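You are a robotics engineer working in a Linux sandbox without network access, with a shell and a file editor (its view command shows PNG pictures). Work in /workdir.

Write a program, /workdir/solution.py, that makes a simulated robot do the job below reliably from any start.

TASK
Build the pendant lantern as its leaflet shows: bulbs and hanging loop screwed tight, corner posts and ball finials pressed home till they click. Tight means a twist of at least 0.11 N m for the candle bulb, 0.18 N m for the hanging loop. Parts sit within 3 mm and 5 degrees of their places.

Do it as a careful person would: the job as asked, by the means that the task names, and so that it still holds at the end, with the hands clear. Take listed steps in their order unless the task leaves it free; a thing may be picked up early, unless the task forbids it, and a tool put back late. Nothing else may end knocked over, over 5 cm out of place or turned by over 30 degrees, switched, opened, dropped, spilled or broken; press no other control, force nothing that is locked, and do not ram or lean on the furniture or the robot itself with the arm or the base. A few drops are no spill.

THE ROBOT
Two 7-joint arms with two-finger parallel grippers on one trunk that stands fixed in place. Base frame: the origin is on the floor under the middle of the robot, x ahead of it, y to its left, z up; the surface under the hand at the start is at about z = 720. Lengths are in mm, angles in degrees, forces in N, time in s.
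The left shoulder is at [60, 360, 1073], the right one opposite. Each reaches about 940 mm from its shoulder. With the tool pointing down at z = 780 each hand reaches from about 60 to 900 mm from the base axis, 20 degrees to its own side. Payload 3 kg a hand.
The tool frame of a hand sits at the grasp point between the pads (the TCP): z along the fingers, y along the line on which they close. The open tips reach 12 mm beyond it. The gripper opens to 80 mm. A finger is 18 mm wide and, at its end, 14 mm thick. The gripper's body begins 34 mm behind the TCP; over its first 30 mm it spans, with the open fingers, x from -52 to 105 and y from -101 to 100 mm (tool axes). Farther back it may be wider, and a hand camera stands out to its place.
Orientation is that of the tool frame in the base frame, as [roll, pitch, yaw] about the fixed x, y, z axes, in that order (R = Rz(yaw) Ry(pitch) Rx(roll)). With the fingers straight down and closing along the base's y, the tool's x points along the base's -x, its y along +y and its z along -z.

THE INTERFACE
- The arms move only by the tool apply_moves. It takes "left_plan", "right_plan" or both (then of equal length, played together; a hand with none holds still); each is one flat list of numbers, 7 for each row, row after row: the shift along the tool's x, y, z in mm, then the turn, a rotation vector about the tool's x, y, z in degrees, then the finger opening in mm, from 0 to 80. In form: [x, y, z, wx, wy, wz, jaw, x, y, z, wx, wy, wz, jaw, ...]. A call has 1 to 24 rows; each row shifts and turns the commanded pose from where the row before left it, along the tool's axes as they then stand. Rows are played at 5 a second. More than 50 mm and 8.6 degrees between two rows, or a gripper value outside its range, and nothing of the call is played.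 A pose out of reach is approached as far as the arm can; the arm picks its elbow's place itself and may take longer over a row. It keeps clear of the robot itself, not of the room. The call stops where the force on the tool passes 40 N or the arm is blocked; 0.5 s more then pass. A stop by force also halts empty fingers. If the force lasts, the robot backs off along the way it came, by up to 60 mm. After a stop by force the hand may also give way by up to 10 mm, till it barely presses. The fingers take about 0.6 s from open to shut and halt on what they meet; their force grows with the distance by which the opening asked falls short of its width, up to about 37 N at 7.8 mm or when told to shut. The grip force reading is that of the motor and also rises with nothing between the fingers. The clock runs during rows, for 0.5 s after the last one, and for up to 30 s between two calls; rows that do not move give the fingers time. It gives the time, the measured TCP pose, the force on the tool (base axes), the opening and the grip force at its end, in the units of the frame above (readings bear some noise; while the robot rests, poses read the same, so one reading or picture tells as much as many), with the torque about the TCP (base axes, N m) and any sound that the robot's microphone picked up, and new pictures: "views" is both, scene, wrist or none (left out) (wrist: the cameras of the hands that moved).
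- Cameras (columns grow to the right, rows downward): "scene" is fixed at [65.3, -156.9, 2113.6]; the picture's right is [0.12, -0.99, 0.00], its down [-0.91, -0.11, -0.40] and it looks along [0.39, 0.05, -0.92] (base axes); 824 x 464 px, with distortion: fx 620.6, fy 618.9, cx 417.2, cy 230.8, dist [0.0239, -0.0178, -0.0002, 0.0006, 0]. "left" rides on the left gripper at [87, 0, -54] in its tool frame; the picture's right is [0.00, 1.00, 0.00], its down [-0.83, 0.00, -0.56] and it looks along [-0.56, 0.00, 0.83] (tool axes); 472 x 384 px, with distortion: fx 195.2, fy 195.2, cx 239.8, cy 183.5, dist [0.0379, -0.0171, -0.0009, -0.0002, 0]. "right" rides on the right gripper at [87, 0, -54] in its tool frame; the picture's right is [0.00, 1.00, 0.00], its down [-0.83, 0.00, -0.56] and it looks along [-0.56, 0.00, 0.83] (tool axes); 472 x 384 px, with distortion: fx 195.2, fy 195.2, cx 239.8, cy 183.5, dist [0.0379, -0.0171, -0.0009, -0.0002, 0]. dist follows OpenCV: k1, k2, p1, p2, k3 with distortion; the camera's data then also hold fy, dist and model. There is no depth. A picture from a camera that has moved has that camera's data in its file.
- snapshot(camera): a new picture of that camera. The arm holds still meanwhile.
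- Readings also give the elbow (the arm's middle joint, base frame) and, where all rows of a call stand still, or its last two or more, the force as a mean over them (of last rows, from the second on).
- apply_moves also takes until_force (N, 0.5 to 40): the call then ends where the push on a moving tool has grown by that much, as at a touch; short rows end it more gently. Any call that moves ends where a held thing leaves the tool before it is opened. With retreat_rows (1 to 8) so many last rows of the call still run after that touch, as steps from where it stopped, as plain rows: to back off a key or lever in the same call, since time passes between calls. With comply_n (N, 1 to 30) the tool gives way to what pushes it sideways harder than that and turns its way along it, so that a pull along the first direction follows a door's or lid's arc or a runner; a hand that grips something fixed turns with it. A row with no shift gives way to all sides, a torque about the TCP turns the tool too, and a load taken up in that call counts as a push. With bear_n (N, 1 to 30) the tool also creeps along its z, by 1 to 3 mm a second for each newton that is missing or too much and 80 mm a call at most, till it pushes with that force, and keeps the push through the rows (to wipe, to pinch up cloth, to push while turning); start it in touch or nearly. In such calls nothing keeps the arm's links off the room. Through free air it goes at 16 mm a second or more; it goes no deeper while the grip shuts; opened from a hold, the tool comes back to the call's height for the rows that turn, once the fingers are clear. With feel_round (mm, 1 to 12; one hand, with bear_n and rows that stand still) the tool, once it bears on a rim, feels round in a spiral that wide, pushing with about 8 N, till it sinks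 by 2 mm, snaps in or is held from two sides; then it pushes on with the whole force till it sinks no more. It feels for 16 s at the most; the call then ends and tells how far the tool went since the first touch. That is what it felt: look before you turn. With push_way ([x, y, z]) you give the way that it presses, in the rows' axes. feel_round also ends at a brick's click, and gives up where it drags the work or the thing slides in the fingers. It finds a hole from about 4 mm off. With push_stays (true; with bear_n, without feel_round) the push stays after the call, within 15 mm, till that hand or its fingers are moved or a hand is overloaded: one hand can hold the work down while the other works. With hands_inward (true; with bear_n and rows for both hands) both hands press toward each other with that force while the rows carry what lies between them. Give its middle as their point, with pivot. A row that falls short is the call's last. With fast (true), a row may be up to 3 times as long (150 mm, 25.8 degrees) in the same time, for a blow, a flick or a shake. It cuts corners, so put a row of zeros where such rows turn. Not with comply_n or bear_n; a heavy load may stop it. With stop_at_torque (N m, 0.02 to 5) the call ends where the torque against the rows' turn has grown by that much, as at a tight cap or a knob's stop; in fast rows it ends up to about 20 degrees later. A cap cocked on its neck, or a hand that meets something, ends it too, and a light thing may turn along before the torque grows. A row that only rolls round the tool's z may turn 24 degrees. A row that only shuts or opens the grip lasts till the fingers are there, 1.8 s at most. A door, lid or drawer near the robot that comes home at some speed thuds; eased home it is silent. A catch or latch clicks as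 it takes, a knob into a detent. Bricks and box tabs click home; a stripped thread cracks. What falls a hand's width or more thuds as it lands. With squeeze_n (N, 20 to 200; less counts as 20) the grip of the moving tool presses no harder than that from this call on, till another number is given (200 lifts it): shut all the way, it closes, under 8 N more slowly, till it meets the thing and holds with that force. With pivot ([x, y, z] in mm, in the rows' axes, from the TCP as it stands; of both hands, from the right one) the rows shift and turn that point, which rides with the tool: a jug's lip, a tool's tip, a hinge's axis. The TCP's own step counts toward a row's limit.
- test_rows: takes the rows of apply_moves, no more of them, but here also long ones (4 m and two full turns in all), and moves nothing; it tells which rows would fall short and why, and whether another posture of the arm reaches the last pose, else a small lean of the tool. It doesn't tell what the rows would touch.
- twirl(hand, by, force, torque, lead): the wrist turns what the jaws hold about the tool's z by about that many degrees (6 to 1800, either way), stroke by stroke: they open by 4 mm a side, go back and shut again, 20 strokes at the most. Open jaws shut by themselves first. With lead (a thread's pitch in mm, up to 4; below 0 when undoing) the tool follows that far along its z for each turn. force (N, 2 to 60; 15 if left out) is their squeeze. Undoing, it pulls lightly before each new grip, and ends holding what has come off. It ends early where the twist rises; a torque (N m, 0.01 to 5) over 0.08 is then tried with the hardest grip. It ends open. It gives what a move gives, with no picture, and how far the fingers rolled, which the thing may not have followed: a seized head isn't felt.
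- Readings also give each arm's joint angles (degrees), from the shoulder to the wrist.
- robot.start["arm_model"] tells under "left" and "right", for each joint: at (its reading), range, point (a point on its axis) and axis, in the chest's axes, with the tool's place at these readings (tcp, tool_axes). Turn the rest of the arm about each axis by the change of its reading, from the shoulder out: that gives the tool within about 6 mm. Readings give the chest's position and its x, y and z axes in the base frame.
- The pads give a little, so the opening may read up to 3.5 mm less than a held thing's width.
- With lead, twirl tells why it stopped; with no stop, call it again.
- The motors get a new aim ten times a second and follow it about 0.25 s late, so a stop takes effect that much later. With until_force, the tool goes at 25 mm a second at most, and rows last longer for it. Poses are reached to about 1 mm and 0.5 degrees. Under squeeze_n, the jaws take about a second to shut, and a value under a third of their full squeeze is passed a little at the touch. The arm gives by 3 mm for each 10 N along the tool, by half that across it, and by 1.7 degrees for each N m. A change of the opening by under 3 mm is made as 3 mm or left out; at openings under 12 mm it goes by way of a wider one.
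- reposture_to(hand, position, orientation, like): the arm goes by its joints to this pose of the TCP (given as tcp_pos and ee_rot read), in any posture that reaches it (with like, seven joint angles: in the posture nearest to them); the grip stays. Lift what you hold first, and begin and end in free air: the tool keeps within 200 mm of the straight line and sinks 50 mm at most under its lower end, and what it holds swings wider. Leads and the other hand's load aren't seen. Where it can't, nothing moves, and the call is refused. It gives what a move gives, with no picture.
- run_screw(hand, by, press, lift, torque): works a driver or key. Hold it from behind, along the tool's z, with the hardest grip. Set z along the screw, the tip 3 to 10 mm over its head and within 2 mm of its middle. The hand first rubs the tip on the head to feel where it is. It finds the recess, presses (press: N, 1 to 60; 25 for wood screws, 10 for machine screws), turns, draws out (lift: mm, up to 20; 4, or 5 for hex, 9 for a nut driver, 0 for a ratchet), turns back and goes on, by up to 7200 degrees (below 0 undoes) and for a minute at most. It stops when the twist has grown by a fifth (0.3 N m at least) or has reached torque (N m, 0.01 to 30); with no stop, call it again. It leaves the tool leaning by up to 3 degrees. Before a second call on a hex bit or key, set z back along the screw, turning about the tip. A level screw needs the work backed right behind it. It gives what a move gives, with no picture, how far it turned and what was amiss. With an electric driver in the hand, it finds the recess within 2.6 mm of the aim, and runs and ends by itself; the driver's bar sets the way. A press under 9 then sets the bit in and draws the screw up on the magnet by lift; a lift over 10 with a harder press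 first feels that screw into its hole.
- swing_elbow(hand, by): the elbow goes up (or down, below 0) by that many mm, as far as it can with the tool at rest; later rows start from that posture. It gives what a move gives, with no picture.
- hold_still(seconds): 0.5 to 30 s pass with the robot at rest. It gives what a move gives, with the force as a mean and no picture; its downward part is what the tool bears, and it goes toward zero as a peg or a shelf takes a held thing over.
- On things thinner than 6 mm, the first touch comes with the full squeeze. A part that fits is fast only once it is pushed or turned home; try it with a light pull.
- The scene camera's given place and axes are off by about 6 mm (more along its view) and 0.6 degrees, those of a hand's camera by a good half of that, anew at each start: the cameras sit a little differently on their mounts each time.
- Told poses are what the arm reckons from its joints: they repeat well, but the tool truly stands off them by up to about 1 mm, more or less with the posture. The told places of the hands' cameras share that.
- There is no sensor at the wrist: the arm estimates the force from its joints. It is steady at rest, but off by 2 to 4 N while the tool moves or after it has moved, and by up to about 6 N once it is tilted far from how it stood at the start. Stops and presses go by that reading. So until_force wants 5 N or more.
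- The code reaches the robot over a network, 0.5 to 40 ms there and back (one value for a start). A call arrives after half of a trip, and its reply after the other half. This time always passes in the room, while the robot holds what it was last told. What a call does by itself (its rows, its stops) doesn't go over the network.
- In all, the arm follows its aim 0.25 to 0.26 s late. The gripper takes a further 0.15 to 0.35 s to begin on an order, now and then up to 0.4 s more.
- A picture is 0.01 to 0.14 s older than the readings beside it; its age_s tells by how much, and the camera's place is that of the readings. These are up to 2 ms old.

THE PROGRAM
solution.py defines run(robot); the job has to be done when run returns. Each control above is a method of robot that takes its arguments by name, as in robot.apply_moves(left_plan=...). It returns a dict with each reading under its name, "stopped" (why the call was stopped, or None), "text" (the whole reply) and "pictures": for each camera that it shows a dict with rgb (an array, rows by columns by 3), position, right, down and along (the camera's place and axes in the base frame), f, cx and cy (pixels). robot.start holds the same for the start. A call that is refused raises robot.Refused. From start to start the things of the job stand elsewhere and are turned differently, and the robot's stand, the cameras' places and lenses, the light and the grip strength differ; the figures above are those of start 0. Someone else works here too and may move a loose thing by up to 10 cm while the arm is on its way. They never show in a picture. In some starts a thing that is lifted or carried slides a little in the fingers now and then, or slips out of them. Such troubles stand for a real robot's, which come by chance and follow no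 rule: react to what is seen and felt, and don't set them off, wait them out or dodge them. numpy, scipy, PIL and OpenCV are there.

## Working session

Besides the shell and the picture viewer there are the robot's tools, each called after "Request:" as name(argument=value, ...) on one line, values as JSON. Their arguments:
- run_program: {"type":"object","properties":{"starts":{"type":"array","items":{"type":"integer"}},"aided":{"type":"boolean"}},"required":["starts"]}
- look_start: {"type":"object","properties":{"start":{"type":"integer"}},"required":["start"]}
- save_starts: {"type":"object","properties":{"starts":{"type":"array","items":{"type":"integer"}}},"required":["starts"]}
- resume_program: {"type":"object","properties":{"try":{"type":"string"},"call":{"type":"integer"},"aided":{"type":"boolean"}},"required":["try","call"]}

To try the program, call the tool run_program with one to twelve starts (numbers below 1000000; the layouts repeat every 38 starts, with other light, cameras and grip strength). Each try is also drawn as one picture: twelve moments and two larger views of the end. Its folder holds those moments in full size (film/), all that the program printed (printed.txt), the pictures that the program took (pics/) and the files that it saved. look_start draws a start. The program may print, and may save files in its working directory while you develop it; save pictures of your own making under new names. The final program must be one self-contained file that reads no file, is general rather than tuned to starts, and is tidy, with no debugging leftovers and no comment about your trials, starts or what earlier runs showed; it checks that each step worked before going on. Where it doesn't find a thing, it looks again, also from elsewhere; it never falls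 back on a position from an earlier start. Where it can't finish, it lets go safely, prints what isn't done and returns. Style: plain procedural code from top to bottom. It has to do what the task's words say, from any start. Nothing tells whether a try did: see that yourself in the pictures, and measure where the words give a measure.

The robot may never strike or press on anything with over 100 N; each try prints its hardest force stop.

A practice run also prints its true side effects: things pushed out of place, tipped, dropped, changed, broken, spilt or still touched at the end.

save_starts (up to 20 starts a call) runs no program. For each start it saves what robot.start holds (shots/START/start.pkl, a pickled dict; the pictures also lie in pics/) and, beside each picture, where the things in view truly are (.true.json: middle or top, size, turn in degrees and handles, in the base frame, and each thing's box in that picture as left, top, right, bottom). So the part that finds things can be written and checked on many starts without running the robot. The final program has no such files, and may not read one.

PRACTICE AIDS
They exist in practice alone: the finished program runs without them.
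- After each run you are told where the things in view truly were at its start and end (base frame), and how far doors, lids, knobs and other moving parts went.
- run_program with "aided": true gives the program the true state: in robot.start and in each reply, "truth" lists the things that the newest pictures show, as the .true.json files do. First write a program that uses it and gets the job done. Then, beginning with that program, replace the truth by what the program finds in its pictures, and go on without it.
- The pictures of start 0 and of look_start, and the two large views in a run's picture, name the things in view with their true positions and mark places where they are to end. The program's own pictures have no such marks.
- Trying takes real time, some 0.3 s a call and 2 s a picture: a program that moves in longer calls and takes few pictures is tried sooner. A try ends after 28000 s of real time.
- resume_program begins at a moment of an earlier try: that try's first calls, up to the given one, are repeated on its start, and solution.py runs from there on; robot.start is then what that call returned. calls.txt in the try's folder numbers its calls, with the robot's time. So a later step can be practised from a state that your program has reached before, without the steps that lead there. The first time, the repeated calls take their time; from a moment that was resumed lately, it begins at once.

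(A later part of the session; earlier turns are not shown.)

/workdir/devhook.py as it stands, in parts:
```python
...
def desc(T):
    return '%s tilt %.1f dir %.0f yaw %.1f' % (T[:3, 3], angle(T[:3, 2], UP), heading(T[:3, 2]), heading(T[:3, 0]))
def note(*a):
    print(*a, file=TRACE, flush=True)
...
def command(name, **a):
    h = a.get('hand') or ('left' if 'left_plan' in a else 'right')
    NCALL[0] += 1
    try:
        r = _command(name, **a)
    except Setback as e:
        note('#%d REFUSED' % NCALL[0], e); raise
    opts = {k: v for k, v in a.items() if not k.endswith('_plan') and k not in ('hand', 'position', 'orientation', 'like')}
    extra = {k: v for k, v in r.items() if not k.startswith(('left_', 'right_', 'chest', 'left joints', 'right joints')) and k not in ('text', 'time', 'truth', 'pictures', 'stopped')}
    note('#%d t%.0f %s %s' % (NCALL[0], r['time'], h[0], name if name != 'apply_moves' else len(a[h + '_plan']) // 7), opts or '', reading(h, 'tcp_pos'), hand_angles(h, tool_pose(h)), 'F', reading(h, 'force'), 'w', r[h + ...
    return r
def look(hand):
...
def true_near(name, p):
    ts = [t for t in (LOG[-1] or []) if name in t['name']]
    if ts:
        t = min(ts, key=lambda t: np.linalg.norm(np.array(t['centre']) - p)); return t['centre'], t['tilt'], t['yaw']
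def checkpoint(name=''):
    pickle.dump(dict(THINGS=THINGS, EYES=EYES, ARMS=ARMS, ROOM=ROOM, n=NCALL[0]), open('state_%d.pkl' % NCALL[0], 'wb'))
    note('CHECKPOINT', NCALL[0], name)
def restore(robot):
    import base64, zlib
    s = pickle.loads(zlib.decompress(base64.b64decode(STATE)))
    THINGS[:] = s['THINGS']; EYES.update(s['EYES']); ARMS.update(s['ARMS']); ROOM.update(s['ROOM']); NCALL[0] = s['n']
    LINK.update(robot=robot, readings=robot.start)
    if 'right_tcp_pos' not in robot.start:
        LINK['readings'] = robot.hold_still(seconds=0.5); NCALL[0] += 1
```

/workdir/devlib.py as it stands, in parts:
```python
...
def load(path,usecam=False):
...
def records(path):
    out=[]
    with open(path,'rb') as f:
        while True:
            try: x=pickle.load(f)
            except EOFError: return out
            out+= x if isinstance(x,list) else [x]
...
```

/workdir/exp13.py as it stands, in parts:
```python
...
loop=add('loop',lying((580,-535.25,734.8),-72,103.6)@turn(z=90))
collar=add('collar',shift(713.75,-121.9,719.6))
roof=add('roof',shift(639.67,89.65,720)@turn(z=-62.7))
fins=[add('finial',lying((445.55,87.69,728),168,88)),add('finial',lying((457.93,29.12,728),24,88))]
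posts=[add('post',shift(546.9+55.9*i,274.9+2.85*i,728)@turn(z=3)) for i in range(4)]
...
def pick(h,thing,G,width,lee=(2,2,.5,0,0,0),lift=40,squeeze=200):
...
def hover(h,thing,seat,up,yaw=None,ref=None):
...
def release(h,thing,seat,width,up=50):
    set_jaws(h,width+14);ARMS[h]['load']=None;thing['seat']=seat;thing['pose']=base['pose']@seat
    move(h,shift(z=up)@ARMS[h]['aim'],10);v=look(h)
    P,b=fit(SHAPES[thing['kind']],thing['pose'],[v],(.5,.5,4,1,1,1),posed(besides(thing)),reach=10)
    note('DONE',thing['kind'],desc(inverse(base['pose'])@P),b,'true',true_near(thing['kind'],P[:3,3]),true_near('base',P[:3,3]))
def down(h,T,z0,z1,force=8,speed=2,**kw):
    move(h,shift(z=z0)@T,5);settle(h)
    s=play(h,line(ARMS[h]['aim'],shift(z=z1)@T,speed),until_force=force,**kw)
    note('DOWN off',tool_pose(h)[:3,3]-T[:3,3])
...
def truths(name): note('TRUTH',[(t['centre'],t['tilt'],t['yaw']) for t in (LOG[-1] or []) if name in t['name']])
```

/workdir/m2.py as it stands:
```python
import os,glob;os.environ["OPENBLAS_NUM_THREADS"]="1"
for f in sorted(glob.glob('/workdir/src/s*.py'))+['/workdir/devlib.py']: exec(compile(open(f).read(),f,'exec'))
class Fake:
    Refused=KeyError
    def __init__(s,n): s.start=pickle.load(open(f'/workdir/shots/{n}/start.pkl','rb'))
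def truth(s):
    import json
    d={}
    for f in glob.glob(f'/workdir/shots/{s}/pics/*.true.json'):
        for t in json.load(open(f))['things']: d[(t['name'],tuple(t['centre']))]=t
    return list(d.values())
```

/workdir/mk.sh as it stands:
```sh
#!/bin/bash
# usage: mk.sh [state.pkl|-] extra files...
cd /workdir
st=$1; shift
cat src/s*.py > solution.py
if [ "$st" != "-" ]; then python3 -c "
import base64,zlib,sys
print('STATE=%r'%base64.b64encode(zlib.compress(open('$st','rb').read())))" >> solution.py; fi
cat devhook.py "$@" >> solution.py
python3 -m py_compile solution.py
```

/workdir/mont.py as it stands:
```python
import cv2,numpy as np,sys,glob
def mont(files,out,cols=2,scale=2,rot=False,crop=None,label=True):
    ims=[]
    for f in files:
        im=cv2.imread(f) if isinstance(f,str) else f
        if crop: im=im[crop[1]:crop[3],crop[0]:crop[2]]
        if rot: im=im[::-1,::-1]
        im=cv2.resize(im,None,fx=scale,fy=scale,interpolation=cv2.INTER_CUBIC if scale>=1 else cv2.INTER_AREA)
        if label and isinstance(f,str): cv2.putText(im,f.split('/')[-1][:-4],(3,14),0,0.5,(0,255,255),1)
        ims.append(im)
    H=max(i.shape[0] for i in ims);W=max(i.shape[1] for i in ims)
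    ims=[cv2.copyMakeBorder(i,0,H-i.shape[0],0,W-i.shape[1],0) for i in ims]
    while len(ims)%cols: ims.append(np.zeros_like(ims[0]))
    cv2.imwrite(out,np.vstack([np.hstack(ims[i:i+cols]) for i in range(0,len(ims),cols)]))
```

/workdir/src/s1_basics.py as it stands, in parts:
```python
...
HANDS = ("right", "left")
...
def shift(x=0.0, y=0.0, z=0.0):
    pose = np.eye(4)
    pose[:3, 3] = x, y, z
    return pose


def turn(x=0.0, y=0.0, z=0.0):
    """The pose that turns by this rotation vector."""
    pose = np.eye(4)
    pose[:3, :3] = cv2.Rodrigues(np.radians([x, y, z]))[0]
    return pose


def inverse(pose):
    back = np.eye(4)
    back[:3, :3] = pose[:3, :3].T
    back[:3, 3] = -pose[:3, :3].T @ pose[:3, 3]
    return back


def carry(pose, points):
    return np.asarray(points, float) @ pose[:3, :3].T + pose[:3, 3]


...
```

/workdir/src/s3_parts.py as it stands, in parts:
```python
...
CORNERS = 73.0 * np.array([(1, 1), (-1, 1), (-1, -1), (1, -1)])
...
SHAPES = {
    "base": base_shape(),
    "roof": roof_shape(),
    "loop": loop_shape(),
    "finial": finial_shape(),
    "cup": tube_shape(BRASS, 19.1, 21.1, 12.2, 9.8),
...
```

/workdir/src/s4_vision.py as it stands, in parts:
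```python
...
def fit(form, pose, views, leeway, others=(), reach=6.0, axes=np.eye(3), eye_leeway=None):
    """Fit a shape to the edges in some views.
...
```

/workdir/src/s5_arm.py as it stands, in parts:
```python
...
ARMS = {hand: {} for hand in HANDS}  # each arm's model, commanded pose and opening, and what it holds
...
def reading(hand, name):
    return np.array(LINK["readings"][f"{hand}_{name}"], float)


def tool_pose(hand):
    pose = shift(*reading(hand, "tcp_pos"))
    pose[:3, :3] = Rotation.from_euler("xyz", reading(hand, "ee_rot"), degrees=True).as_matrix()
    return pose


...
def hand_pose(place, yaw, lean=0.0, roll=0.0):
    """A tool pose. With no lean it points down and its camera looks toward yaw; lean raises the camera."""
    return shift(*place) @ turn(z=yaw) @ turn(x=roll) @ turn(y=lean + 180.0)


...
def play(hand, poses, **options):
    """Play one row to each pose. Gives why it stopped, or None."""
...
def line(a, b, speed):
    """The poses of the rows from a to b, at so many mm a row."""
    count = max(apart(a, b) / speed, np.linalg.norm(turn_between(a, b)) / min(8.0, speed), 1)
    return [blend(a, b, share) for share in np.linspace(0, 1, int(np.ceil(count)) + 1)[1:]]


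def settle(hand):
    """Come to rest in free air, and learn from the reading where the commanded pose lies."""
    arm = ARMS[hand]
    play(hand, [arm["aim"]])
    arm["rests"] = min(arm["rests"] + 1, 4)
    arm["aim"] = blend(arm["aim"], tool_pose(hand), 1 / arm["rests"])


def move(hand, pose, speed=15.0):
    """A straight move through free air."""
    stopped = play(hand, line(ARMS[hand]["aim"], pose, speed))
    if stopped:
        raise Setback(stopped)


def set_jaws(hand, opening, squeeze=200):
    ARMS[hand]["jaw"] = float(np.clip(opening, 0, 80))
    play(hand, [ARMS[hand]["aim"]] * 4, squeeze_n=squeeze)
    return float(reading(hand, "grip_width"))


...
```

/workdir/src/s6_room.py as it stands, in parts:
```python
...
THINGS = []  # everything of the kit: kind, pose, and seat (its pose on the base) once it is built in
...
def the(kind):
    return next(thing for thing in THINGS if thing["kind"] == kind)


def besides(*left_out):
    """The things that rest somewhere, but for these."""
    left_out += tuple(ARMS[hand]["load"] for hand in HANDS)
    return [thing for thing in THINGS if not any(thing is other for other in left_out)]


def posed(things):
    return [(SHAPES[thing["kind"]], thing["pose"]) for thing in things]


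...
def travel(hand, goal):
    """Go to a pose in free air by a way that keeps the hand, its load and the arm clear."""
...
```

Request:
run_program(starts=[13], aided=true)

```text
start 13: the program ran to its end; ended at 83 s after 66 calls; force stops 0; side effects: none; picture: runs/009_start13/film.png
truly, at the start (base frame, mm): lantern base middle [534.0, -154.0, 765.0], turned 87.0 degrees; drip cup middle [894.0, -219.0, 726.0], turned 43.0 degrees; candle sleeve middle [701.0, -183.0, 747.0], turned 119.0 degrees; drip cup middle [546.0, -322.0, 726.0], turned 114.0 degrees; candle sleeve middle [403.0, -160.0, 747.0], turned 94.0 degrees; drip cup middle [747.0, -279.0, 726.0], turned -48.0 degrees; candle sleeve middle [433.0, -314.0, 747.0], turned 83.0 degrees; lantern roof middle [639.0, 89.0, 756.0], turned -63.0 degrees; crown collar middle [714.0, -122.0, 726.0], turned 58.0 degrees; candle bulb middle [747.0, -450.0, 736.0], turned -144.0 degrees; candle bulb middle [400.0, -238.0, 736.0], turned -122.0 degrees; candle bulb middle [440.0, -482.0, 736.0], turned 155.0 degrees; corner post middle [547.0, 274.0, 825.0], turned -87.0 degrees; ball finial middle [431.0, 90.0, 729.0], turned -100.0 degrees; corner post middle [603.0, 277.0, 825.0], turned -87.0 degrees; ball finial middle [470.0, 34.0, 729.0], turned 123.0 degrees
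truly, at the end (base frame, mm): lantern base middle [534.0, -154.0, 765.0], turned 88.0 degrees; drip cup middle [894.0, -219.0, 726.0], turned 43.0 degrees; candle sleeve middle [701.0, -183.0, 747.0], turned 119.0 degrees; drip cup middle [546.0, -322.0, 726.0], turned 114.0 degrees; candle sleeve middle [403.0, -160.0, 747.0], turned 94.0 degrees; drip cup middle [747.0, -279.0, 726.0], turned -48.0 degrees; candle sleeve middle [433.0, -314.0, 747.0], turned 83.0 degrees; lantern roof middle [639.0, 89.0, 756.0], turned -63.0 degrees; crown collar middle [714.0, -122.0, 726.0], turned 58.0 degrees; candle bulb middle [747.0, -450.0, 736.0], turned -144.0 degrees; candle bulb middle [400.0, -238.0, 736.0], turned -122.0 degrees; candle bulb middle [440.0, -482.0, 736.0], turned 155.0 degrees; corner post middle [464.0, -78.0, 826.0], turned -92.0 degrees; ball finial middle [431.0, 90.0, 729.0], turned -100.0 degrees; corner post middle [458.0, -224.0, 826.0], turned -93.0 degrees; ball finial middle [470.0, 34.0, 729.0], turned 123.0 degrees
```

```bash
cd /workdir && cat > tr.sh <<'EOF'
#!/bin/bash
d=${1:-$(ls -d /workdir/runs/* | tail -1)}
cat $d/trace.txt | grep -v ' [rl] 1  \| look \|TEXT $' | sed 's/ q \[[^]]*\]//; s/stopped in row//; s/the force on the tool changed by as much as was asked.*/FORCE/; s/  */ /g' | cut -c1-${2:-260}; cat $d/printed.txt | tail -20
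EOF
chmod +x tr.sh; ./tr.sh
```

```text
#1 t3 r 10 [ 399.7 -570.3 1080.6] [ 0. -0. 0.] F [-0.9 0.4 1.4] w 80.0 0.0 
#2 t4 l 4 [546.9 275.4 943.9] [ 2.8 -0.1 -0.1] F [ 0.1 0.7 -0.5] w 31.7 0.0 
PICK post [546.9 274.9 728. ] tilt 0.0 dir 0 yaw 3.0 -> [546.7 274.8 727.9] tilt 0.0 dir 145 yaw 3.1 0.8559322033898306
#5 t6 l 2 [545.9 275.2 918.9] [ 3.3 -0. -0.1] F [-0.3 0.8 1.8] w 31.7 0.0 
#6 t7 l 4 [546.2 275.2 894.2] [ 3.3 0. -0.1] F [ 0.2 -0.2 0.6] w 31.7 0.1 
#8 t9 l 4 {'squeeze_n': 200} [546.2 275.2 894.5] [ 3.3 -0.1 -0.1] F [ 0.3 -0.2 1.1] w 12.0 26.1 
#9 t11 l 7 [546. 275.2 944.8] [3.3 0.2 0.3] F [ 1.1 2.5 -2.6] w 12.0 25.7 
#10 t15 l 18 [464. -77.9 928.1] [-2.3 0.1 -0.3] F [-0.1 0.9 -1.1] w 12.0 26.2 
HOVER base [ 534.7 -152.7 719. ] tilt 0.0 dir -81 yaw 87.3 0.8957446808510638 held moved [ 0.3 -0.3 -0. ] [-0.1 0.2 0.1] 0.3275862068965517 mid [464.3 -77.9 858.9] true ([464.0, -79.0, 859.0], 0, -92.0)
CHECKPOINT 12 
#13 t17 l 2 [464.9 -75.8 918.7] [-2.3 -0.2 0.2] F [-1.8 0.7 -0.9] w 12.0 25.9 
#15 t21 l 17 {'until_force': 6} [464.7 -76.8 895.8] [-2.3 -0.2 0.1] F [0. 1.6 0.1] w 12.0 26.2 14 (left hand): FORCE
DOWN off [ 0.2 -0.3 -20. ]
 TEXT left joints allow a turn about the tool's z of: [290.0, -80.0] | 14 (left hand): FORCE
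TRUTH [([464.0, -77.0, 827.0], 0, -92.0), ([603.0, 277.0, 825.0], 0, -87.0)]
CHECKPOINT 17 
#18 t24 l 4 {'squeeze_n': 200} [464.1 -76.3 895.9] [-2.3 -0.3 0.1] F [ 0.2 0.7 -0.5] w 30.0 0.0 
TRUTH [([464.0, -77.0, 827.0], 0, -92.0), ([603.0, 277.0, 825.0], 0, -87.0)]
#21 t26 l 4 {'squeeze_n': 200} [464.1 -76.3 896. ] [-2.3 -0.3 0.1] F [ 0.1 0.8 -0.5] w 12.0 25.8 
#22 t27 l 3 [464.3 -76.6 895.9] [-2.3 -0.2 0.1] F [-0.2 1. 3.3] w 12.0 26.2 
 TEXT left joints allow a turn about the tool's z of: [290.0, -80.0]
#23 t28 l 3 [465.1 -76.5 895.9] [-2.3 -0.1 0. ] F [-1.2 1.8 5. ] w 12.0 26.2 
 TEXT left joints allow a turn about the tool's z of: [290.0, -80.0]
#24 t30 l 3 [464.7 -76.7 895.8] [-2.3 -0.3 0. ] F [-1. 2.2 6.6] w 12.0 25.7 
 TEXT left joints allow a turn about the tool's z of: [290.0, -80.0]
#25 t31 l 3 [465.3 -77. 895.8] [-2.3 -0.2 0. ] F [-1.7 2.8 11.3] w 12.0 26.0 
 TEXT left joints allow a turn about the tool's z of: [290.0, -110.0]
#26 t32 l 3 [464.9 -77.4 895.5] [-2.3 -0.3 0.1] F [-1.3 3. 12.7] w 12.0 26.1 
 TEXT left joints allow a turn about the tool's z of: [290.0, -110.0]
#27 t33 l 3 [465.5 -77.3 894.4] [-2.3 -0.2 0. ] F [-1.5 3.1 15.8] w 12.0 26.1 {'heard': 'snap'}
 TEXT left joints allow a turn about the tool's z of: [290.0, -110.0] | heard: snap
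#28 t34 l 3 [465.5 -77.4 894.4] [-2.3 -0.3 0. ] F [-1.6 4.8 17.7] w 12.0 25.5 
 TEXT left joints allow a turn about the tool's z of: [290.0, -110.0]
#29 t35 l 3 [465.6 -77.4 894.4] [-2.3 -0.4 -0.1] F [-3.6 4.8 21.6] w 12.0 26.3 
 TEXT left joints allow a turn about the tool's z of: [290.0, -110.0]
#30 t36 l 3 [465.7 -77.4 894.4] [-2.4 -0.4 -0.1] F [-4.5 5.8 23.8] w 12.0 26.4 
 TEXT left joints allow a turn about the tool's z of: [290.0, -110.0]
#31 t37 l 3 [465.7 -77.4 894.4] [-2.4 -0.4 -0.1] F [-3. 4.8 26.9] w 12.0 25.5 
 TEXT left joints allow a turn about the tool's z of: [290.0, -110.0]
#32 t40 l 4 {'squeeze_n': 200} [464.6 -76.7 894.4] [-2.3 -0.4 0. ] F [ 1.5 1. -0.1] w 26.0 0.0 
#33 t42 l 5 [464.7 -76.3 930.6] [-2.3 -0. 0.3] F [-0.2 -0.1 -1.8] w 26.0 0.0 
DONE post [73.1 73.3 8.5] tilt 0.2 dir -112 yaw -89.8 0.36885245901639346 true ([464.0, -77.0, 826.0], 0, -92.0) ([534.0, -154.0, 765.0], 0, 87.0)
TRUTH [([464.0, -77.0, 826.0], 0, -92.0), ([603.0, 277.0, 825.0], 0, -87.0)]
CHECKPOINT 35 
#36 t46 l 15 [604.3 277.5 944.3] [ 2.7 -0.1 0. ] F [1.1 0.9 0.4] w 32.0 0.0 
PICK post [602.8 277.8 728. ] tilt 0.0 dir 0 yaw 3.0 -> [602.7 277.6 727.9] tilt 0.0 dir 39 yaw 3.1 0.8389830508474576
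#39 t48 l 2 [603.9 276.7 918.2] [ 2.7 -0. 0. ] F [0.2 1.7 2.7] w 32.0 0.0 
#40 t49 l 4 [603.6 277.1 894.1] [ 2.7 -0.1 0. ] F [ 1.7 -0.1 0. ] w 32.0 0.0 
#42 t51 l 4 {'squeeze_n': 200} [603.6 277.1 894.3] [ 2.7 -0.1 0. ] F [ 1.6 -0.1 0.1] w 12.0 26.3 
#43 t53 l 7 [603.9 277.3 943.9] [ 2.7 -0.1 0. ] F [ 0.6 0.2 -3.4] w 12.0 25.8 
#44 t59 l 24 [ 452.6 -173.6 944. ] [-2.7 -0.2 -0.1] F [ 0.3 2.9 -1.7] w 12.0 26.3 
#45 t60 l 5 [ 460.3 -222.4 927.6] [-3.1 -0.3 -0.1] F [-0.7 1.5 -2.7] w 12.0 26.1 
HOVER base [ 534.6 -152.8 719. ] tilt 0.0 dir -107 yaw 87.4 0.8636363636363636 held moved [ 0.4 -0.1 -0. ] [-0.1 0.3 -0.1] 0.3793103448275862 mid [ 459.8 -222.4 858.7] true ([459.0, -223.0, 859.0], 0, -93.0)
CHECKPOINT 47 
#48 t62 l 2 [ 459.5 -223.4 918.5] [-3.1 -0.3 -0.1] F [ 0. 2.7 -1.6] w 12.0 26.0 
#50 t66 l 17 {'until_force': 6} [ 459.7 -223.2 895.5] [-3.1 -0.3 -0.1] F [-0.1 1.6 -0.3] w 12.0 26.1 16 (left hand): FORCE
DOWN off [ 1. -0.6 -20.2]
 TEXT left joints allow a turn about the tool's z of: [290.0, -90.0] | 16 (left hand): FORCE
TRUTH [([464.0, -77.0, 826.0], 0, -92.0), ([458.0, -224.0, 827.0], 0, -93.0)]
CHECKPOINT 52 
#53 t68 l 3 [ 459.6 -223.2 895.5] [-3.1 -0.3 -0.1] F [0. 1.7 2.2] w 12.0 26.0 
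 TEXT left joints allow a turn about the tool's z of: [290.0, -90.0]
#54 t69 l 3 [ 459.7 -223.3 895.4] [-3.1 -0.3 -0. ] F [-0.3 2.1 5.6] w 12.0 25.8 
 TEXT left joints allow a turn about the tool's z of: [290.0, -90.0]
#55 t70 l 3 [ 459.8 -223.5 895.4] [-3.1 -0.2 -0. ] F [-0.4 2.4 7.3] w 12.0 26.1 
 TEXT left joints allow a turn about the tool's z of: [290.0, -90.0]
#56 t72 l 3 [ 460. -223.4 895.3] [-3.1 -0.3 -0.2] F [-0.5 1.1 9.5] w 12.0 25.5 
 TEXT left joints allow a turn about the tool's z of: [290.0, -90.0]
#57 t73 l 3 [ 460.2 -224. 895.4] [-3.1 -0.2 -0. ] F [-1.5 2.7 12. ] w 12.0 26.2 
 TEXT left joints allow a turn about the tool's z of: [290.0, -90.0]
#58 t74 l 3 [ 460.3 -223.8 895.3] [-3.1 -0.3 -0.2] F [-1.3 2.3 15.3] w 12.0 26.7 
 TEXT left joints allow a turn about the tool's z of: [290.0, -90.0]
#59 t75 l 3 [ 460.5 -224.3 895.2] [-3.1 -0.3 -0.1] F [-1.7 2.4 17. ] w 12.0 26.5 
 TEXT left joints allow a turn about the tool's z of: [290.0, -90.0]
#60 t76 l 3 [ 460.4 -224.1 894.1] [-3.1 -0.3 -0.1] F [-2.7 2.7 17.9] w 12.0 25.9 {'heard': 'snap'}
 TEXT left joints allow a turn about the tool's z of: [290.0, -90.0] | heard: snap
#61 t77 l 3 [ 460.5 -224.2 894.1] [-3.1 -0.4 -0.2] F [-3.3 3.6 21.1] w 12.0 26.0 
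 TEXT left joints allow a turn about the tool's z of: [290.0, -90.0]
#62 t78 l 3 [ 460.5 -224.2 894.1] [-3.1 -0.4 -0.2] F [-3.9 4.5 22.8] w 12.0 25.7 
 TEXT left joints allow a turn about the tool's z of: [290.0, -90.0]
#63 t80 l 4 {'squeeze_n': 200} [ 460.7 -224.3 894.1] [-2.9 -0.3 0. ] F [-2.3 0.4 1.1] w 26.0 0.0 
#64 t82 l 5 [ 459.8 -222.6 930.6] [-2.9 -0.3 -0.1] F [0.1 1.7 0.7] w 26.0 0.1 
DONE post [-73.8 73.6 8.6] tilt 0.4 dir -92 yaw -89.8 0.36885245901639346 true ([458.0, -224.0, 826.0], 0, -93.0) ([534.0, -154.0, 765.0], 0, 88.0)
TRUTH [([464.0, -78.0, 826.0], 0, -92.0), ([458.0, -224.0, 826.0], 0, -93.0)]
CHECKPOINT 66 
```

```bash
cd /workdir && cat >> exp13.py <<'EOF'
def probe(h,thing,seat,offs,depth=8,up=4):
    out=[]
    for dx,dy,*a in offs:
        base=the('base')
        T=shift(dx,dy)@base['pose']@seat@turn(z=a[0] if a else 0)@inverse(thing['grip'])
        move(h,shift(z=up+6)@T,5);move(h,shift(z=up)@T,5);settle(h)
        foot=(tool_pose(h)@thing['grip'])[:3,3]-(base['pose']@seat)[:3,3]
        s=play(h,line(ARMS[h]['aim'],shift(z=-depth)@T,1.5),until_force=6)
        end=(tool_pose(h)@thing['grip'])[:3,3]-(base['pose']@seat)[:3,3]
        F=reading(h,'force')
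        move(h,shift(z=up+6-end[2])@ARMS[h]['aim'],5)
        v=look(h)
        base['pose'],a_=fit(SHAPES['base'],base['pose'],[v],(2,2,.01,.01,.01,1),posed(besides(base))+[(SHAPES[thing['kind']],v['tool']@thing['grip'])])
        note('PROBE',dx,dy,a,foot,'end',end,bool(s),F,'base',desc(base['pose']),true_near(thing['kind'],T[:3,3]))
EOF
cat > exp.py <<'EOF'
def run(robot):
    restore(robot);h='left'
    p=ARMS[h]['load']
    seat=shift(*CORNERS[0],30.3)@turn(z=-90)
    probe(h,p,seat,[(d*a,d*b) for d in (1,1.7,2.5) for a,b in((1,0),(-1,0),(0,1),(0,-1))]+[(0,0,4),(0,0,8)])
EOF
./mk.sh runs/009_start13/state_12.pkl exp13.py exp.py
```

```text
(no output)
```

Request:
resume_program(try="009_start13", call=12, aided=true)

```text
start 13: the program ran to its end; ended at 104 s after 98 calls; force stops 0; side effects: ln post0 is still touched; picture: runs/010_start13/film.png
truly, at the start (base frame, mm): lantern base middle [534.0, -154.0, 765.0], turned 87.0 degrees; drip cup middle [894.0, -219.0, 726.0], turned 43.0 degrees; candle sleeve middle [701.0, -183.0, 747.0], turned 119.0 degrees; drip cup middle [546.0, -322.0, 726.0], turned 114.0 degrees; candle sleeve middle [403.0, -160.0, 747.0], turned 94.0 degrees; drip cup middle [747.0, -279.0, 726.0], turned -48.0 degrees; candle sleeve middle [433.0, -314.0, 747.0], turned 83.0 degrees; lantern roof middle [639.0, 89.0, 756.0], turned -63.0 degrees; crown collar middle [714.0, -122.0, 726.0], turned 58.0 degrees; candle bulb middle [747.0, -450.0, 736.0], turned -144.0 degrees; candle bulb middle [400.0, -238.0, 736.0], turned -122.0 degrees; candle bulb middle [440.0, -482.0, 736.0], turned 155.0 degrees; corner post middle [547.0, 274.0, 825.0], turned -87.0 degrees; ball finial middle [431.0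, 90.0, 729.0], turned -100.0 degrees; corner post middle [603.0, 277.0, 825.0], turned -87.0 degrees; ball finial middle [470.0, 34.0, 729.0], turned 123.0 degrees
truly, at the end (base frame, mm): lantern base middle [534.0, -154.0, 765.0], turned 87.0 degrees; drip cup middle [894.0, -219.0, 726.0], turned 43.0 degrees; candle sleeve middle [701.0, -183.0, 747.0], turned 119.0 degrees; drip cup middle [546.0, -322.0, 726.0], turned 114.0 degrees; candle sleeve middle [403.0, -160.0, 747.0], turned 94.0 degrees; drip cup middle [747.0, -279.0, 726.0], turned -48.0 degrees; candle sleeve middle [433.0, -314.0, 747.0], turned 83.0 degrees; lantern roof middle [639.0, 89.0, 756.0], turned -63.0 degrees; crown collar middle [714.0, -122.0, 726.0], turned 58.0 degrees; candle bulb middle [747.0, -450.0, 736.0], turned -144.0 degrees; candle bulb middle [400.0, -238.0, 736.0], turned -122.0 degrees; candle bulb middle [440.0, -482.0, 736.0], turned 155.0 degrees; corner post middle [464.0, -77.0, 857.0], turned -85.0 degrees; ball finial middle [431.0, 90.0, 729.0], turned -100.0 degrees; corner post middle [603.0, 277.0, 825.0], turned -87.0 degrees; ball finial middle [470.0, 34.0, 729.0], turned 123.0 degrees
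```

```bash
cd /workdir && ./tr.sh | grep -v '^#'
```

```text
PROBE 1 0 [] [0.8 0.6 4. ] end [ 1. -0. -8.2] False [-0.4 0.9 -0.3] base [ 534.9 -152.9 719. ] tilt 0.0 dir -81 yaw 87.3 ([465.0, -77.0, 857.0], 0, -93.0)
PROBE -1 0 [] [-1.1 0.5 4.3] end [-0.5 0.6 -8. ] False [ 0.7 1. -0.4] base [ 534.7 -152.9 719. ] tilt 0.0 dir -81 yaw 87.4 ([464.0, -77.0, 857.0], 0, -92.0)
PROBE 0 1 [] [-0.2 1.4 4.7] end [-0.6 1.1 -7.8] False [ 0.8 0.1 -0.4] base [ 534.7 -152.7 719. ] tilt 0.0 dir -82 yaw 87.4 ([465.0, -77.0, 857.0], 0, -93.0)
PROBE 0 -1 [] [ 0.3 -1. 4. ] end [-0.2 -0.5 -8.2] False [ 0.6 1.6 -0.6] base [ 534.7 -152.8 719. ] tilt 0.0 dir -83 yaw 87.3 ([464.0, -78.0, 857.0], 0, -92.0)
PROBE 1.7 0.0 [] [1.7 0.4 3.9] end [ 1. 0.2 -7.8] False [ 0.6 0.5 -0.2] base [ 534.7 -152.7 719. ] tilt 0.0 dir -84 yaw 87.3 ([465.0, -77.0, 857.0], 0, -93.0)
PROBE -1.7 0.0 [] [-2.2 0.3 4.1] end [-1.8 0.3 0.4] True [0.6 0. 0.3] base [ 534.5 -152.8 719. ] tilt 0.0 dir -85 yaw 87.4 ([462.0, -77.0, 857.0], 0, -93.0)
PROBE 0.0 1.7 [] [-0.5 2.3 4. ] end [ 0.4 0.9 -8.3] False [0. 0. 0.1] base [ 534.7 -152.7 719. ] tilt 0.0 dir -86 yaw 87.3 ([464.0, -76.0, 857.0], 0, -92.0)
PROBE 0.0 -1.7 [] [-0.1 -1.5 4.8] end [ 0.3 -1.8 0.6] True [-1.2 0.4 -0.6] base [ 534.7 -152.6 719. ] tilt 0.0 dir -86 yaw 87.3 ([464.0, -79.0, 857.0], 0, -92.0)
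PROBE 2.5 0.0 [] [ 2.5 -0.3 3.7] end [ 2.6 -0.4 0.5] True [ 1.4 0.5 -0.1] base [ 535.1 -152.6 719. ] tilt 0.0 dir -87 yaw 87.4 ([467.0, -77.0, 857.0], 0, -93.0)
PROBE -2.5 0.0 [] [-2.6 -0.8 4.4] end [-2.7 -0.3 0.4] True [0.7 0.4 1.2] base [ 534.6 -153. 719. ] tilt 0.0 dir -88 yaw 87.4 ([461.0, -78.0, 857.0], 0, -92.0)
PROBE 0.0 2.5 [] [1.3 3.7 4.4] end [1.2 3.3 0.4] True [0.3 0. 1. ] base [ 534.7 -152.7 719. ] tilt 0.0 dir -89 yaw 87.4 ([465.0, -74.0, 857.0], 0, -93.0)
PROBE 0.0 -2.5 [] [-0.7 -2.2 4.5] end [-1. -3.2 0.4] True [0.8 1.9 1.5] base [ 534.7 -152.7 719. ] tilt 0.0 dir -89 yaw 87.4 ([463.0, -80.0, 857.0], 0, -92.0)
PROBE 0 0 [4] [0.9 0.8 4.1] end [ 0.9 0. -2.7] True [-0.1 0.2 -0.9] base [ 534.8 -152.7 719. ] tilt 0.0 dir -89 yaw 87.4 ([464.0, -77.0, 857.0], 0, -89.0)
PROBE 0 0 [8] [-0.1 -0.4 4.3] end [ 0.6 -0.3 -0.6] True [0.4 1.6 0.3] base [ 535.3 -152.7 719. ] tilt 0.0 dir -90 yaw 87.4 ([464.0, -77.0, 857.0], 0, -85.0)
```

```bash
cd /workdir && cat > exp.py <<'EOF'
def relink():
    global base,posts,fins,roof,loop,collar
    base=the('base');posts=[t for t in THINGS if t['kind']=='post'];fins=[t for t in THINGS if t['kind']=='finial'];roof=the('roof');loop=the('loop');collar=the('collar')
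def press(h,force=28):
    s=play(h,line(ARMS[h]['aim'],shift(z=-34)@ARMS[h]['aim'],1.5),until_force=force)
PARK={'left':hand_pose((450,470,1080),0),'right':hand_pose((400,-570,1080),0)}
def post_to(h,p,c,click,yaw=3):
    pick(h,p,hand_pose(carry(p['pose'],(0,0,166)),yaw),12,lift=50,lee=(1,1,.5,.5,.5,2))
    seat=shift(*CORNERS[c],30.3)@turn(z=-90)
    seat,T=hover(h,p,seat,12)
    down(h,T,3,-30,speed=2,force=6)
    if click: press(h)
    release(h,p,seat@shift(z=-21.8 if click else -20.3),12)
def run(robot):
    restore(robot);relink()
    for h in HANDS: ARMS[h]['aim']=tool_pose(h)
    post_to('left',posts[2],3,False)
    travel('left',PARK['left'])
    post_to('right',posts[2],2,True,-2.5)
    travel('right',PARK['right'])
    post_to('left',posts[3],3,True)
    checkpoint()
    h='left'
    pick(h,roof,hand_pose(carry(roof['pose'],(0,0,52)),-62.7),28,lift=30,lee=(2,2,.5,0,0,2))
    seat=shift(z=8.5+195)@turn(z=-90-90)
    seat,T=hover(h,roof,seat,10)
    checkpoint()
    down(h,T,3,-25,speed=1.5,force=6)
    look(h);truths('roof')
    release(h,roof,seat@shift(z=-20),28);truths('roof')
    checkpoint()
EOF
./mk.sh runs/009_start13/state_66.pkl exp13.py exp.py
```

```text
(no output)
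```

Request:
resume_program(try="009_start13", call=66, aided=true)

```text
start 13: the program ran to its end; ended at 197 s after 78 calls; force stops 0; side effects: none; picture: runs/011_start13/film.png
truly, at the start (base frame, mm): lantern base middle [534.0, -154.0, 765.0], turned 87.0 degrees; drip cup middle [894.0, -219.0, 726.0], turned 43.0 degrees; candle sleeve middle [701.0, -183.0, 747.0], turned 119.0 degrees; drip cup middle [546.0, -322.0, 726.0], turned 114.0 degrees; candle sleeve middle [403.0, -160.0, 747.0], turned 94.0 degrees; drip cup middle [747.0, -279.0, 726.0], turned -48.0 degrees; candle sleeve middle [433.0, -314.0, 747.0], turned 83.0 degrees; lantern roof middle [639.0, 89.0, 756.0], turned -63.0 degrees; crown collar middle [714.0, -122.0, 726.0], turned 58.0 degrees; candle bulb middle [747.0, -450.0, 736.0], turned -144.0 degrees; candle bulb middle [400.0, -238.0, 736.0], turned -122.0 degrees; candle bulb middle [440.0, -482.0, 736.0], turned 155.0 degrees; corner post middle [547.0, 274.0, 825.0], turned -87.0 degrees; ball finial middle [431.0, 90.0, 729.0], turned -100.0 degrees; corner post middle [603.0, 277.0, 825.0], turned -87.0 degrees; ball finial middle [470.0, 34.0, 729.0], turned 123.0 degrees
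truly, at the end (base frame, mm): lantern base middle [534.0, -154.0, 765.0], turned 88.0 degrees; drip cup middle [894.0, -219.0, 726.0], turned 43.0 degrees; candle sleeve middle [701.0, -183.0, 747.0], turned 119.0 degrees; drip cup middle [546.0, -322.0, 726.0], turned 114.0 degrees; candle sleeve middle [403.0, -160.0, 747.0], turned 94.0 degrees; drip cup middle [747.0, -279.0, 726.0], turned -48.0 degrees; candle sleeve middle [433.0, -314.0, 747.0], turned 83.0 degrees; lantern roof middle [534.0, -154.0, 939.0], turned -92.0 degrees; crown collar middle [714.0, -122.0, 726.0], turned 58.0 degrees; candle bulb middle [747.0, -450.0, 736.0], turned -144.0 degrees; candle bulb middle [400.0, -238.0, 736.0], turned -122.0 degrees; candle bulb middle [440.0, -482.0, 736.0], turned 155.0 degrees; corner post middle [464.0, -78.0, 826.0], turned -92.0 degrees; ball finial middle [431.0, 90.0, 729.0], turned -100.0 degrees; corner post middle [458.0, -224.0, 826.0], turned -93.0 degrees; ball finial middle [470.0, 34.0, 729.0], turned 123.0 degrees
```

```bash
cd /workdir && ./tr.sh | grep 'until\|^[^#]' | cut -c1-220
```

```text
PICK post [658.7 280.6 728. ] tilt 0.0 dir 0 yaw 3.0 -> [658.5 280.6 727.9] tilt 0.0 dir 54 yaw 3.3 0.847457627118644
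HOVER base [ 534.7 -153. 719.1] tilt 0.0 dir -112 yaw 87.6 0.8328690807799443 held moved [ 0. 0.6 -0. ] [0.2 0.1 0. ] 0.8103448275862069 mid [611.7 -83.1 857.9] true ([464.0, -78.0, 826.0], 0, -92.0)
#80 t103 l 17 {'until_force': 6} [611. -83.1 916.3] [-2.8 -0.2 0.3] F [ 0.7 0.9 -1.4] w 12.0 26.0 5 (left hand): FORCE
DOWN off [0.5 0.2 0. ]
DONE post [ 73.2 -72.7 10.7] tilt 0.5 dir -157 yaw -89.8 0.7295081967213115 true ([464.0, -78.0, 826.0], 0, -92.0) ([534.0, -154.0, 765.0], 0, 88.0)
PICK post [610.7 -83.1 729.2] tilt 0.0 dir -112 yaw -2.4 -> [610.4 -84.5 729.1] tilt 0.4 dir -104 yaw -2.6 0.8
HOVER base [ 533.4 -154.6 719.8] tilt 0.0 dir -88 yaw 87.5 0.8773841961852861 held moved [ 1. -0.5 0.1] [-0.2 0.6 0.1] 0.8434782608695652 mid [ 604.4 -229.4 859. ] true ([458.0, -224.0, 826.0], 0, -93.0)
#99 t131 r 17 {'until_force': 6} [ 603.1 -230.6 896.1] [-2.1 -0.3 -0.4] F [-1.4 0. 1.8] w 12.0 25.9 15 (right hand): FORCE
DOWN off [ 0.3 0.2 -21.3]
#100 t134 r 23 {'until_force': 28} [ 603.9 -230.6 894.5] [-2.2 -1.2 -0. ] F [-0.7 1.9 1.1] w 12.0 26.3 12 (right hand): FORCE
DONE post [-73.3 -72.8 8.2] tilt 0.2 dir -42 yaw -90.0 0.7622950819672131 true ([458.0, -224.0, 826.0], 0, -93.0) ([534.0, -154.0, 765.0], 0, 88.0)
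PICK post [714.6 283.4 728. ] tilt 0.0 dir 0 yaw 3.0 -> [714.5 283.5 727.9] tilt 0.1 dir 7 yaw 3.1 0.8898305084745762
HOVER base [ 534.4 -153.2 719.4] tilt 0.0 dir -90 yaw 87.7 0.8823529411764706 held moved [ 0.2 -0.8 0. ] [-0.3 0.2 0.3] 0.7652173913043478 mid [610.2 -86. 858.7] true ([464.0, -78.0, 826.0], 0, -92.0)
#119 t163 l 17 {'until_force': 6} [610.2 -83.7 894.6] [-2.6 -0.4 0. ] F [0.4 0.5 1.4] w 12.0 26.1 16 (left hand): FORCE
DOWN off [ 0.8 -0.3 -21.4]
#120 t166 l 23 {'until_force': 28} [610.5 -83.5 893.1] [-2.7 -0.7 0. ] F [-2.7 2.8 2.2] w 12.0 26.0 13 (left hand): FORCE
DONE post [ 72.8 -72.6 8. ] tilt 0.2 dir -90 yaw -90.0 0.7950819672131147 true ([464.0, -78.0, 826.0], 0, -92.0) ([534.0, -154.0, 765.0], 0, 88.0)
CHECKPOINT 124 
PICK roof [639.7 89.7 720. ] tilt 0.0 dir 0 yaw -62.7 -> [640. 89.5 719.7] tilt 0.0 dir -143 yaw -62.7 0.8656126482213439
HOVER base [ 534.3 -153.6 719. ] tilt 0.0 dir -86 yaw 87.6 0.9234042553191489 held moved [-0. 0.2 0.2] [ 0.1 -0.1 0. ] 0.7869674185463659 mid [ 535.3 -153.5 968.3] true ([535.0, -154.0, 969.0], 0, -92.0)
CHECKPOINT 135 
#138 t193 l 19 {'until_force': 6} [ 535.1 -153.8 955.6] [-92.4 0.2 0.2] F [-0.3 1. -1.1] w 27.7 26.1 18 (left hand): FORCE
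DOWN off [ 0.8 0. -19.8]
TRUTH [([534.0, -154.0, 939.0], 0, -92.0)]
DONE roof [ 0.1 -1.1 183.6] tilt 0.1 dir 63 yaw -179.9 0.8291571753986332 true ([534.0, -154.0, 939.0], 0, -92.0) ([534.0, -154.0, 765.0], 0, 88.0)
TRUTH [([534.0, -154.0, 939.0], 0, -92.0)]
CHECKPOINT 144 
```

```bash
cd /workdir && grep -o '^#1[02]0 .*' runs/011_start13/trace.txt | cut -c150-; python3 -c "
from m2 import *
R=records('runs/011_start13/pics.pkl')
print([r['tag'] for r in R])
mont([R[i]['rgb'][:,:,::-1] for i in (1,2,9,10,11,12)],'v/a.png',cols=3,scale=1.25)"
```

```text
row 12 (right hand): the force on the tool changed by as much as was asked; the commanded pose now lies on the row's line, as far along as the tool got {'heard': 'snap', 'stopped in row 12 (right hand)': "the force on the tool changed by as much as was asked; the commanded pose now lies on the row's line, as far along as the tool got"}
ft hand): the force on the tool changed by as much as was asked; the commanded pose now lies on the row's line, as far along as the tool got {'heard': 'snap', 'stopped in row 13 (left hand)': "the force on the tool changed by as much as was asked; the commanded pose now lies on the row's line, as far along as the tool got"}
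[69, 77, 84, 88, 96, 104, 108, 116, 124, 127, 135, 140, 144]
```

View /workdir/v/a.png

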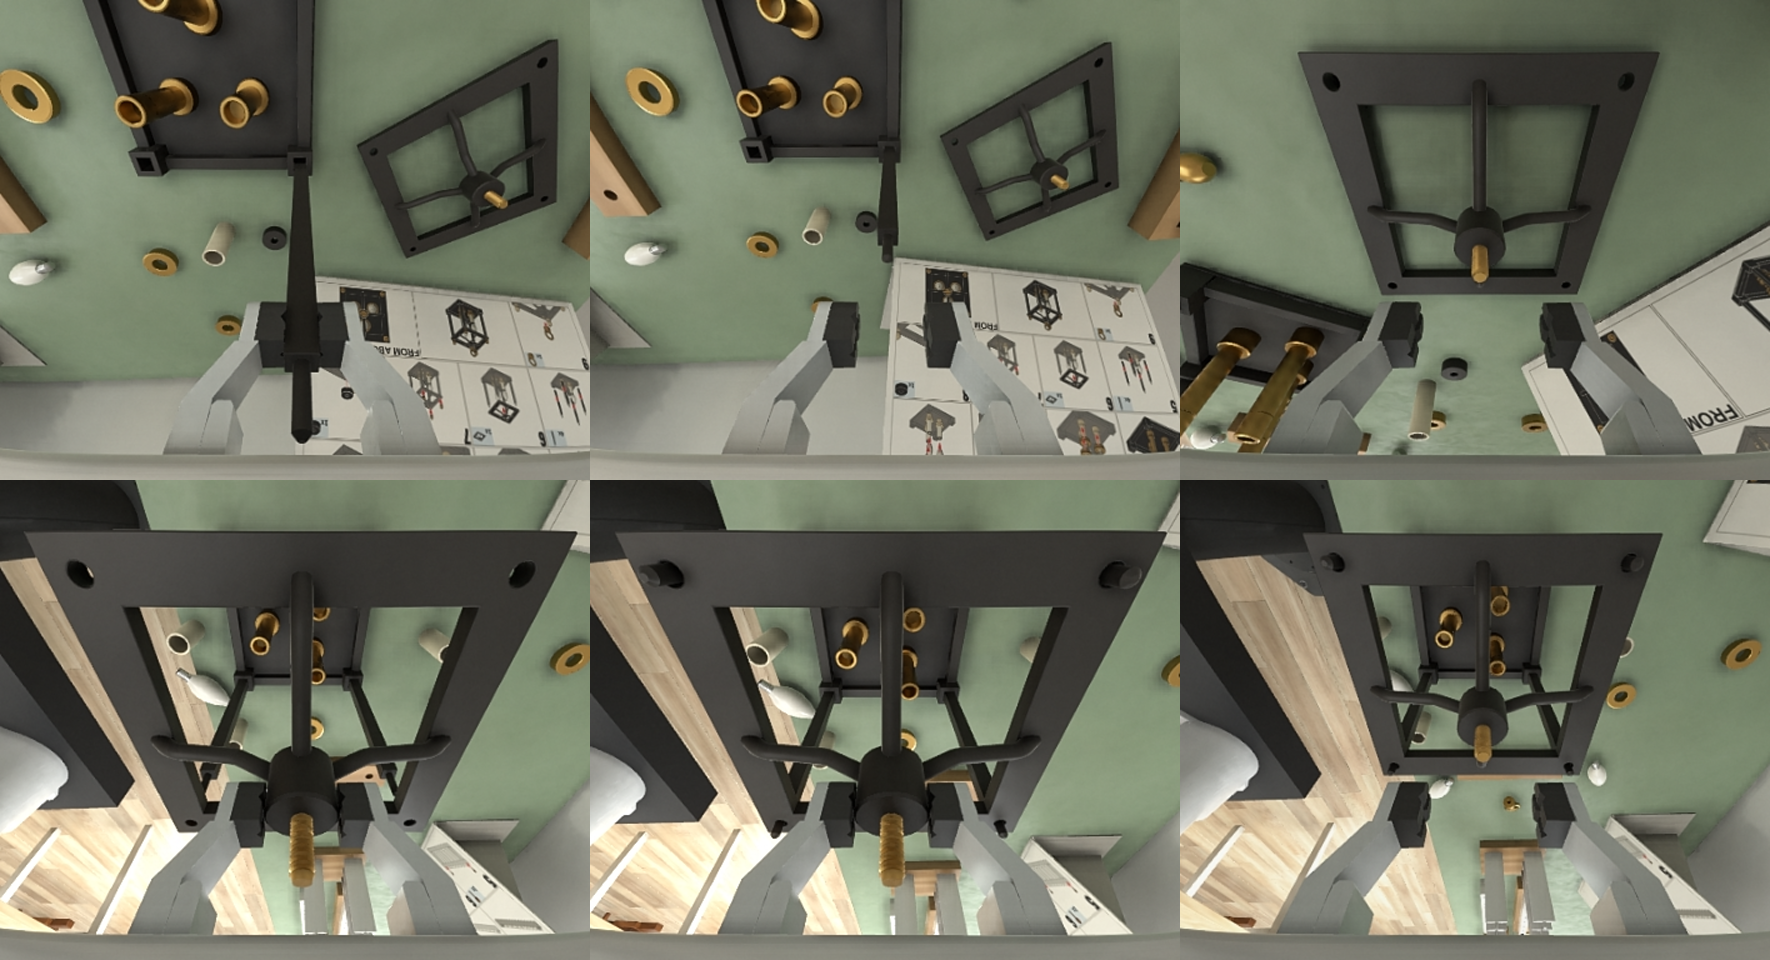

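```bash
cd /workdir && sed -n '1,/^PARK/p' exp.py >> exp13.py && sed -i "s/'pictures', 'stopped')}/'pictures', 'stopped') and not k.startswith('stopped')}/" devhook.py && cat > exp.py <<'EOF'
def run(robot):
    restore(robot);relink()
    h='left'
    f=fins[1]
    pick(h,f,hand_pose(carry(f['pose'],(0,0,16))*(1,1,0)+(0,0,736),24,45),18,lift=30,lee=(2,2,.3,0,0,5))
    look(h);truths('finial')
    checkpoint()
    seat=shift(*CORNERS[0],8.5+195)
    seat,T=hover(h,f,seat,10,yaw=-45)
    checkpoint()
    down(h,T,3,-25,speed=1.5,force=6)
    look(h);truths('finial')
    press(h);look(h);truths('finial')
    release(h,f,seat@shift(z=-10),18);truths('finial')
    travel(h,PARK[h]);h='right'
    checkpoint()
    pick(h,collar,hand_pose(carry(collar['pose'],(0,0,13.7)),80),31,lift=30)
    seat=shift(z=183.5+72)
    seat,T=hover(h,collar,seat,10,yaw=45)
    checkpoint()
    down(h,T,3,-25,speed=1.5,force=6)
    release(h,collar,seat@shift(z=-20),31);truths('collar')
    checkpoint()
    pick(h,loop,hand_pose(carry(loop['pose'],(0,0,9))*(1,1,0)+(0,0,736),-72,45),24,lift=30,lee=(2,2,.3,1,1,5))
    look(h)
    checkpoint()
    seat,T=hover(h,loop,seat,10,yaw=45)
    checkpoint()
    down(h,T,3,-25,speed=1.5,force=6)
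    look(h)
    checkpoint()
    set_jaws(h,40);look(h)
    checkpoint()
EOF
./mk.sh runs/011_start13/state_144.pkl exp13.py exp.py
```

```text
(no output)
```

Request:
resume_program(try="011_start13", call=144, aided=true)

```text
start 13: the program crashed; ended at 211 s after 11 calls; force stops 0; side effects: ln finial1 is still touched; picture: runs/012_start13/film.png
truly, at the start (base frame, mm): lantern base middle [534.0, -154.0, 765.0], turned 87.0 degrees; drip cup middle [894.0, -219.0, 726.0], turned 43.0 degrees; candle sleeve middle [701.0, -183.0, 747.0], turned 119.0 degrees; drip cup middle [546.0, -322.0, 726.0], turned 114.0 degrees; candle sleeve middle [403.0, -160.0, 747.0], turned 94.0 degrees; drip cup middle [747.0, -279.0, 726.0], turned -48.0 degrees; candle sleeve middle [433.0, -314.0, 747.0], turned 83.0 degrees; lantern roof middle [639.0, 89.0, 756.0], turned -63.0 degrees; crown collar middle [714.0, -122.0, 726.0], turned 58.0 degrees; candle bulb middle [747.0, -450.0, 736.0], turned -144.0 degrees; candle bulb middle [400.0, -238.0, 736.0], turned -122.0 degrees; candle bulb middle [440.0, -482.0, 736.0], turned 155.0 degrees; corner post middle [547.0, 274.0, 825.0], turned -87.0 degrees; ball finial middle [431.0, 90.0, 729.0], turned -100.0 degrees; corner post middle [603.0, 277.0, 825.0], turned -87.0 degrees; ball finial middle [470.0, 34.0, 729.0], turned 123.0 degrees
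truly, at the end (base frame, mm): lantern base middle [534.0, -154.0, 765.0], turned 88.0 degrees; drip cup middle [894.0, -219.0, 726.0], turned 43.0 degrees; candle sleeve middle [701.0, -183.0, 747.0], turned 119.0 degrees; drip cup middle [546.0, -322.0, 726.0], turned 114.0 degrees; candle sleeve middle [403.0, -160.0, 747.0], turned 94.0 degrees; drip cup middle [747.0, -279.0, 726.0], turned -48.0 degrees; candle sleeve middle [433.0, -314.0, 747.0], turned 83.0 degrees; lantern roof middle [534.0, -154.0, 939.0], turned -92.0 degrees; crown collar middle [714.0, -122.0, 726.0], turned 58.0 degrees; candle bulb middle [747.0, -450.0, 736.0], turned -144.0 degrees; candle bulb middle [400.0, -238.0, 736.0], turned -122.0 degrees; candle bulb middle [440.0, -482.0, 736.0], turned 155.0 degrees; corner post middle [464.0, -78.0, 826.0], turned -92.0 degrees; ball finial middle [431.0, 90.0, 729.0], turned -100.0 degrees; corner post middle [458.0, -224.0, 826.0], turned -93.0 degrees; ball finial middle [470.0, 34.0, 759.0], turned 123.0 degrees
Traceback (most recent call last):
  File "solution.py", line 943, in run
    seat,T=hover(h,f,seat,10,yaw=-45)
           ~~~~~^^^^^^^^^^^^^^^^^^^^^
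  File "solution.py", line 891, in hover
    travel(h,shift(z=up)@base['pose']@seat@inverse(thing['grip']))
    ~~~~~~^^^^^^^^^^^^^^^^^^^^^^^^^^^^^^^^^^^^^^^^^^^^^^^^^^^^^^^^
  File "solution.py", line 806, in travel
    raise Setback(f"there is no clear way for the {hand} hand")
<run_path>.Setback: there is no clear way for the left hand
```

```bash
cd /workdir && ./tr.sh | grep 'until\|squeeze\|^[^#]' | sed 's/FORCE/F/' | cut -c1-220; grep -c heard runs/012_start13/trace.txt; cat > sheet.py <<'EOF'
import sys,glob,pickle,cv2,numpy as np
from mont import mont
def records(path):
    out=[]
    with open(path,'rb') as f:
        while True:
            try: out.append(pickle.load(f))
            except EOFError: return out
if __name__=='__main__':
    d=glob.glob('/workdir/runs/%03d_*'%int(sys.argv[1]))[0]
    R=records(d+'/pics.pkl');sel=eval(sys.argv[2]);cols=int(sys.argv[3]);sc=float(sys.argv[4])
    ims=[]
    for i in sel:
        if i>=len(R): continue
        im=np.ascontiguousarray(R[i]['rgb'][:,:,::-1]);cv2.putText(im,'%d #%d %s %s'%(i,R[i]['tag'],R[i]['hand'][0],R[i]['who'][-1]),(3,378),0,0.55,(0,0,255),2);ims.append(im)
    mont(ims,'/workdir/v/a.png',cols=cols,scale=sc);print(len(R))
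EOF
python3 sheet.py 12 'range(0,16)' 4 0.95
```

```text
PICK finial [457.9 29.1 728. ] tilt 88.0 dir 24 yaw 24.0 -> [457.7 29. 728. ] tilt 88.0 dir 24 yaw 23.8 0.8846153846153846
#152 t209 l 4 {'squeeze_n': 200} [472.3 35.4 735.9] [23.9 45.1 0.2] F [-1.2 1.1 3.4] w 16.8 25.7 
TRUTH [([431.0, 90.0, 729.0], 88, -100.0), ([470.0, 34.0, 759.0], 88, 123.0)]
CHECKPOINT 155 
Traceback (most recent call last):
  File "solution.py", line 943, in run
    seat,T=hover(h,f,seat,10,yaw=-45)
           ~~~~~^^^^^^^^^^^^^^^^^^^^^
  File "solution.py", line 891, in hover
    travel(h,shift(z=up)@base['pose']@seat@inverse(thing['grip']))
    ~~~~~~^^^^^^^^^^^^^^^^^^^^^^^^^^^^^^^^^^^^^^^^^^^^^^^^^^^^^^^^
  File "solution.py", line 806, in travel
    raise Setback(f"there is no clear way for the {hand} hand")
<run_path>.Setback: there is no clear way for the left hand
0
2
```

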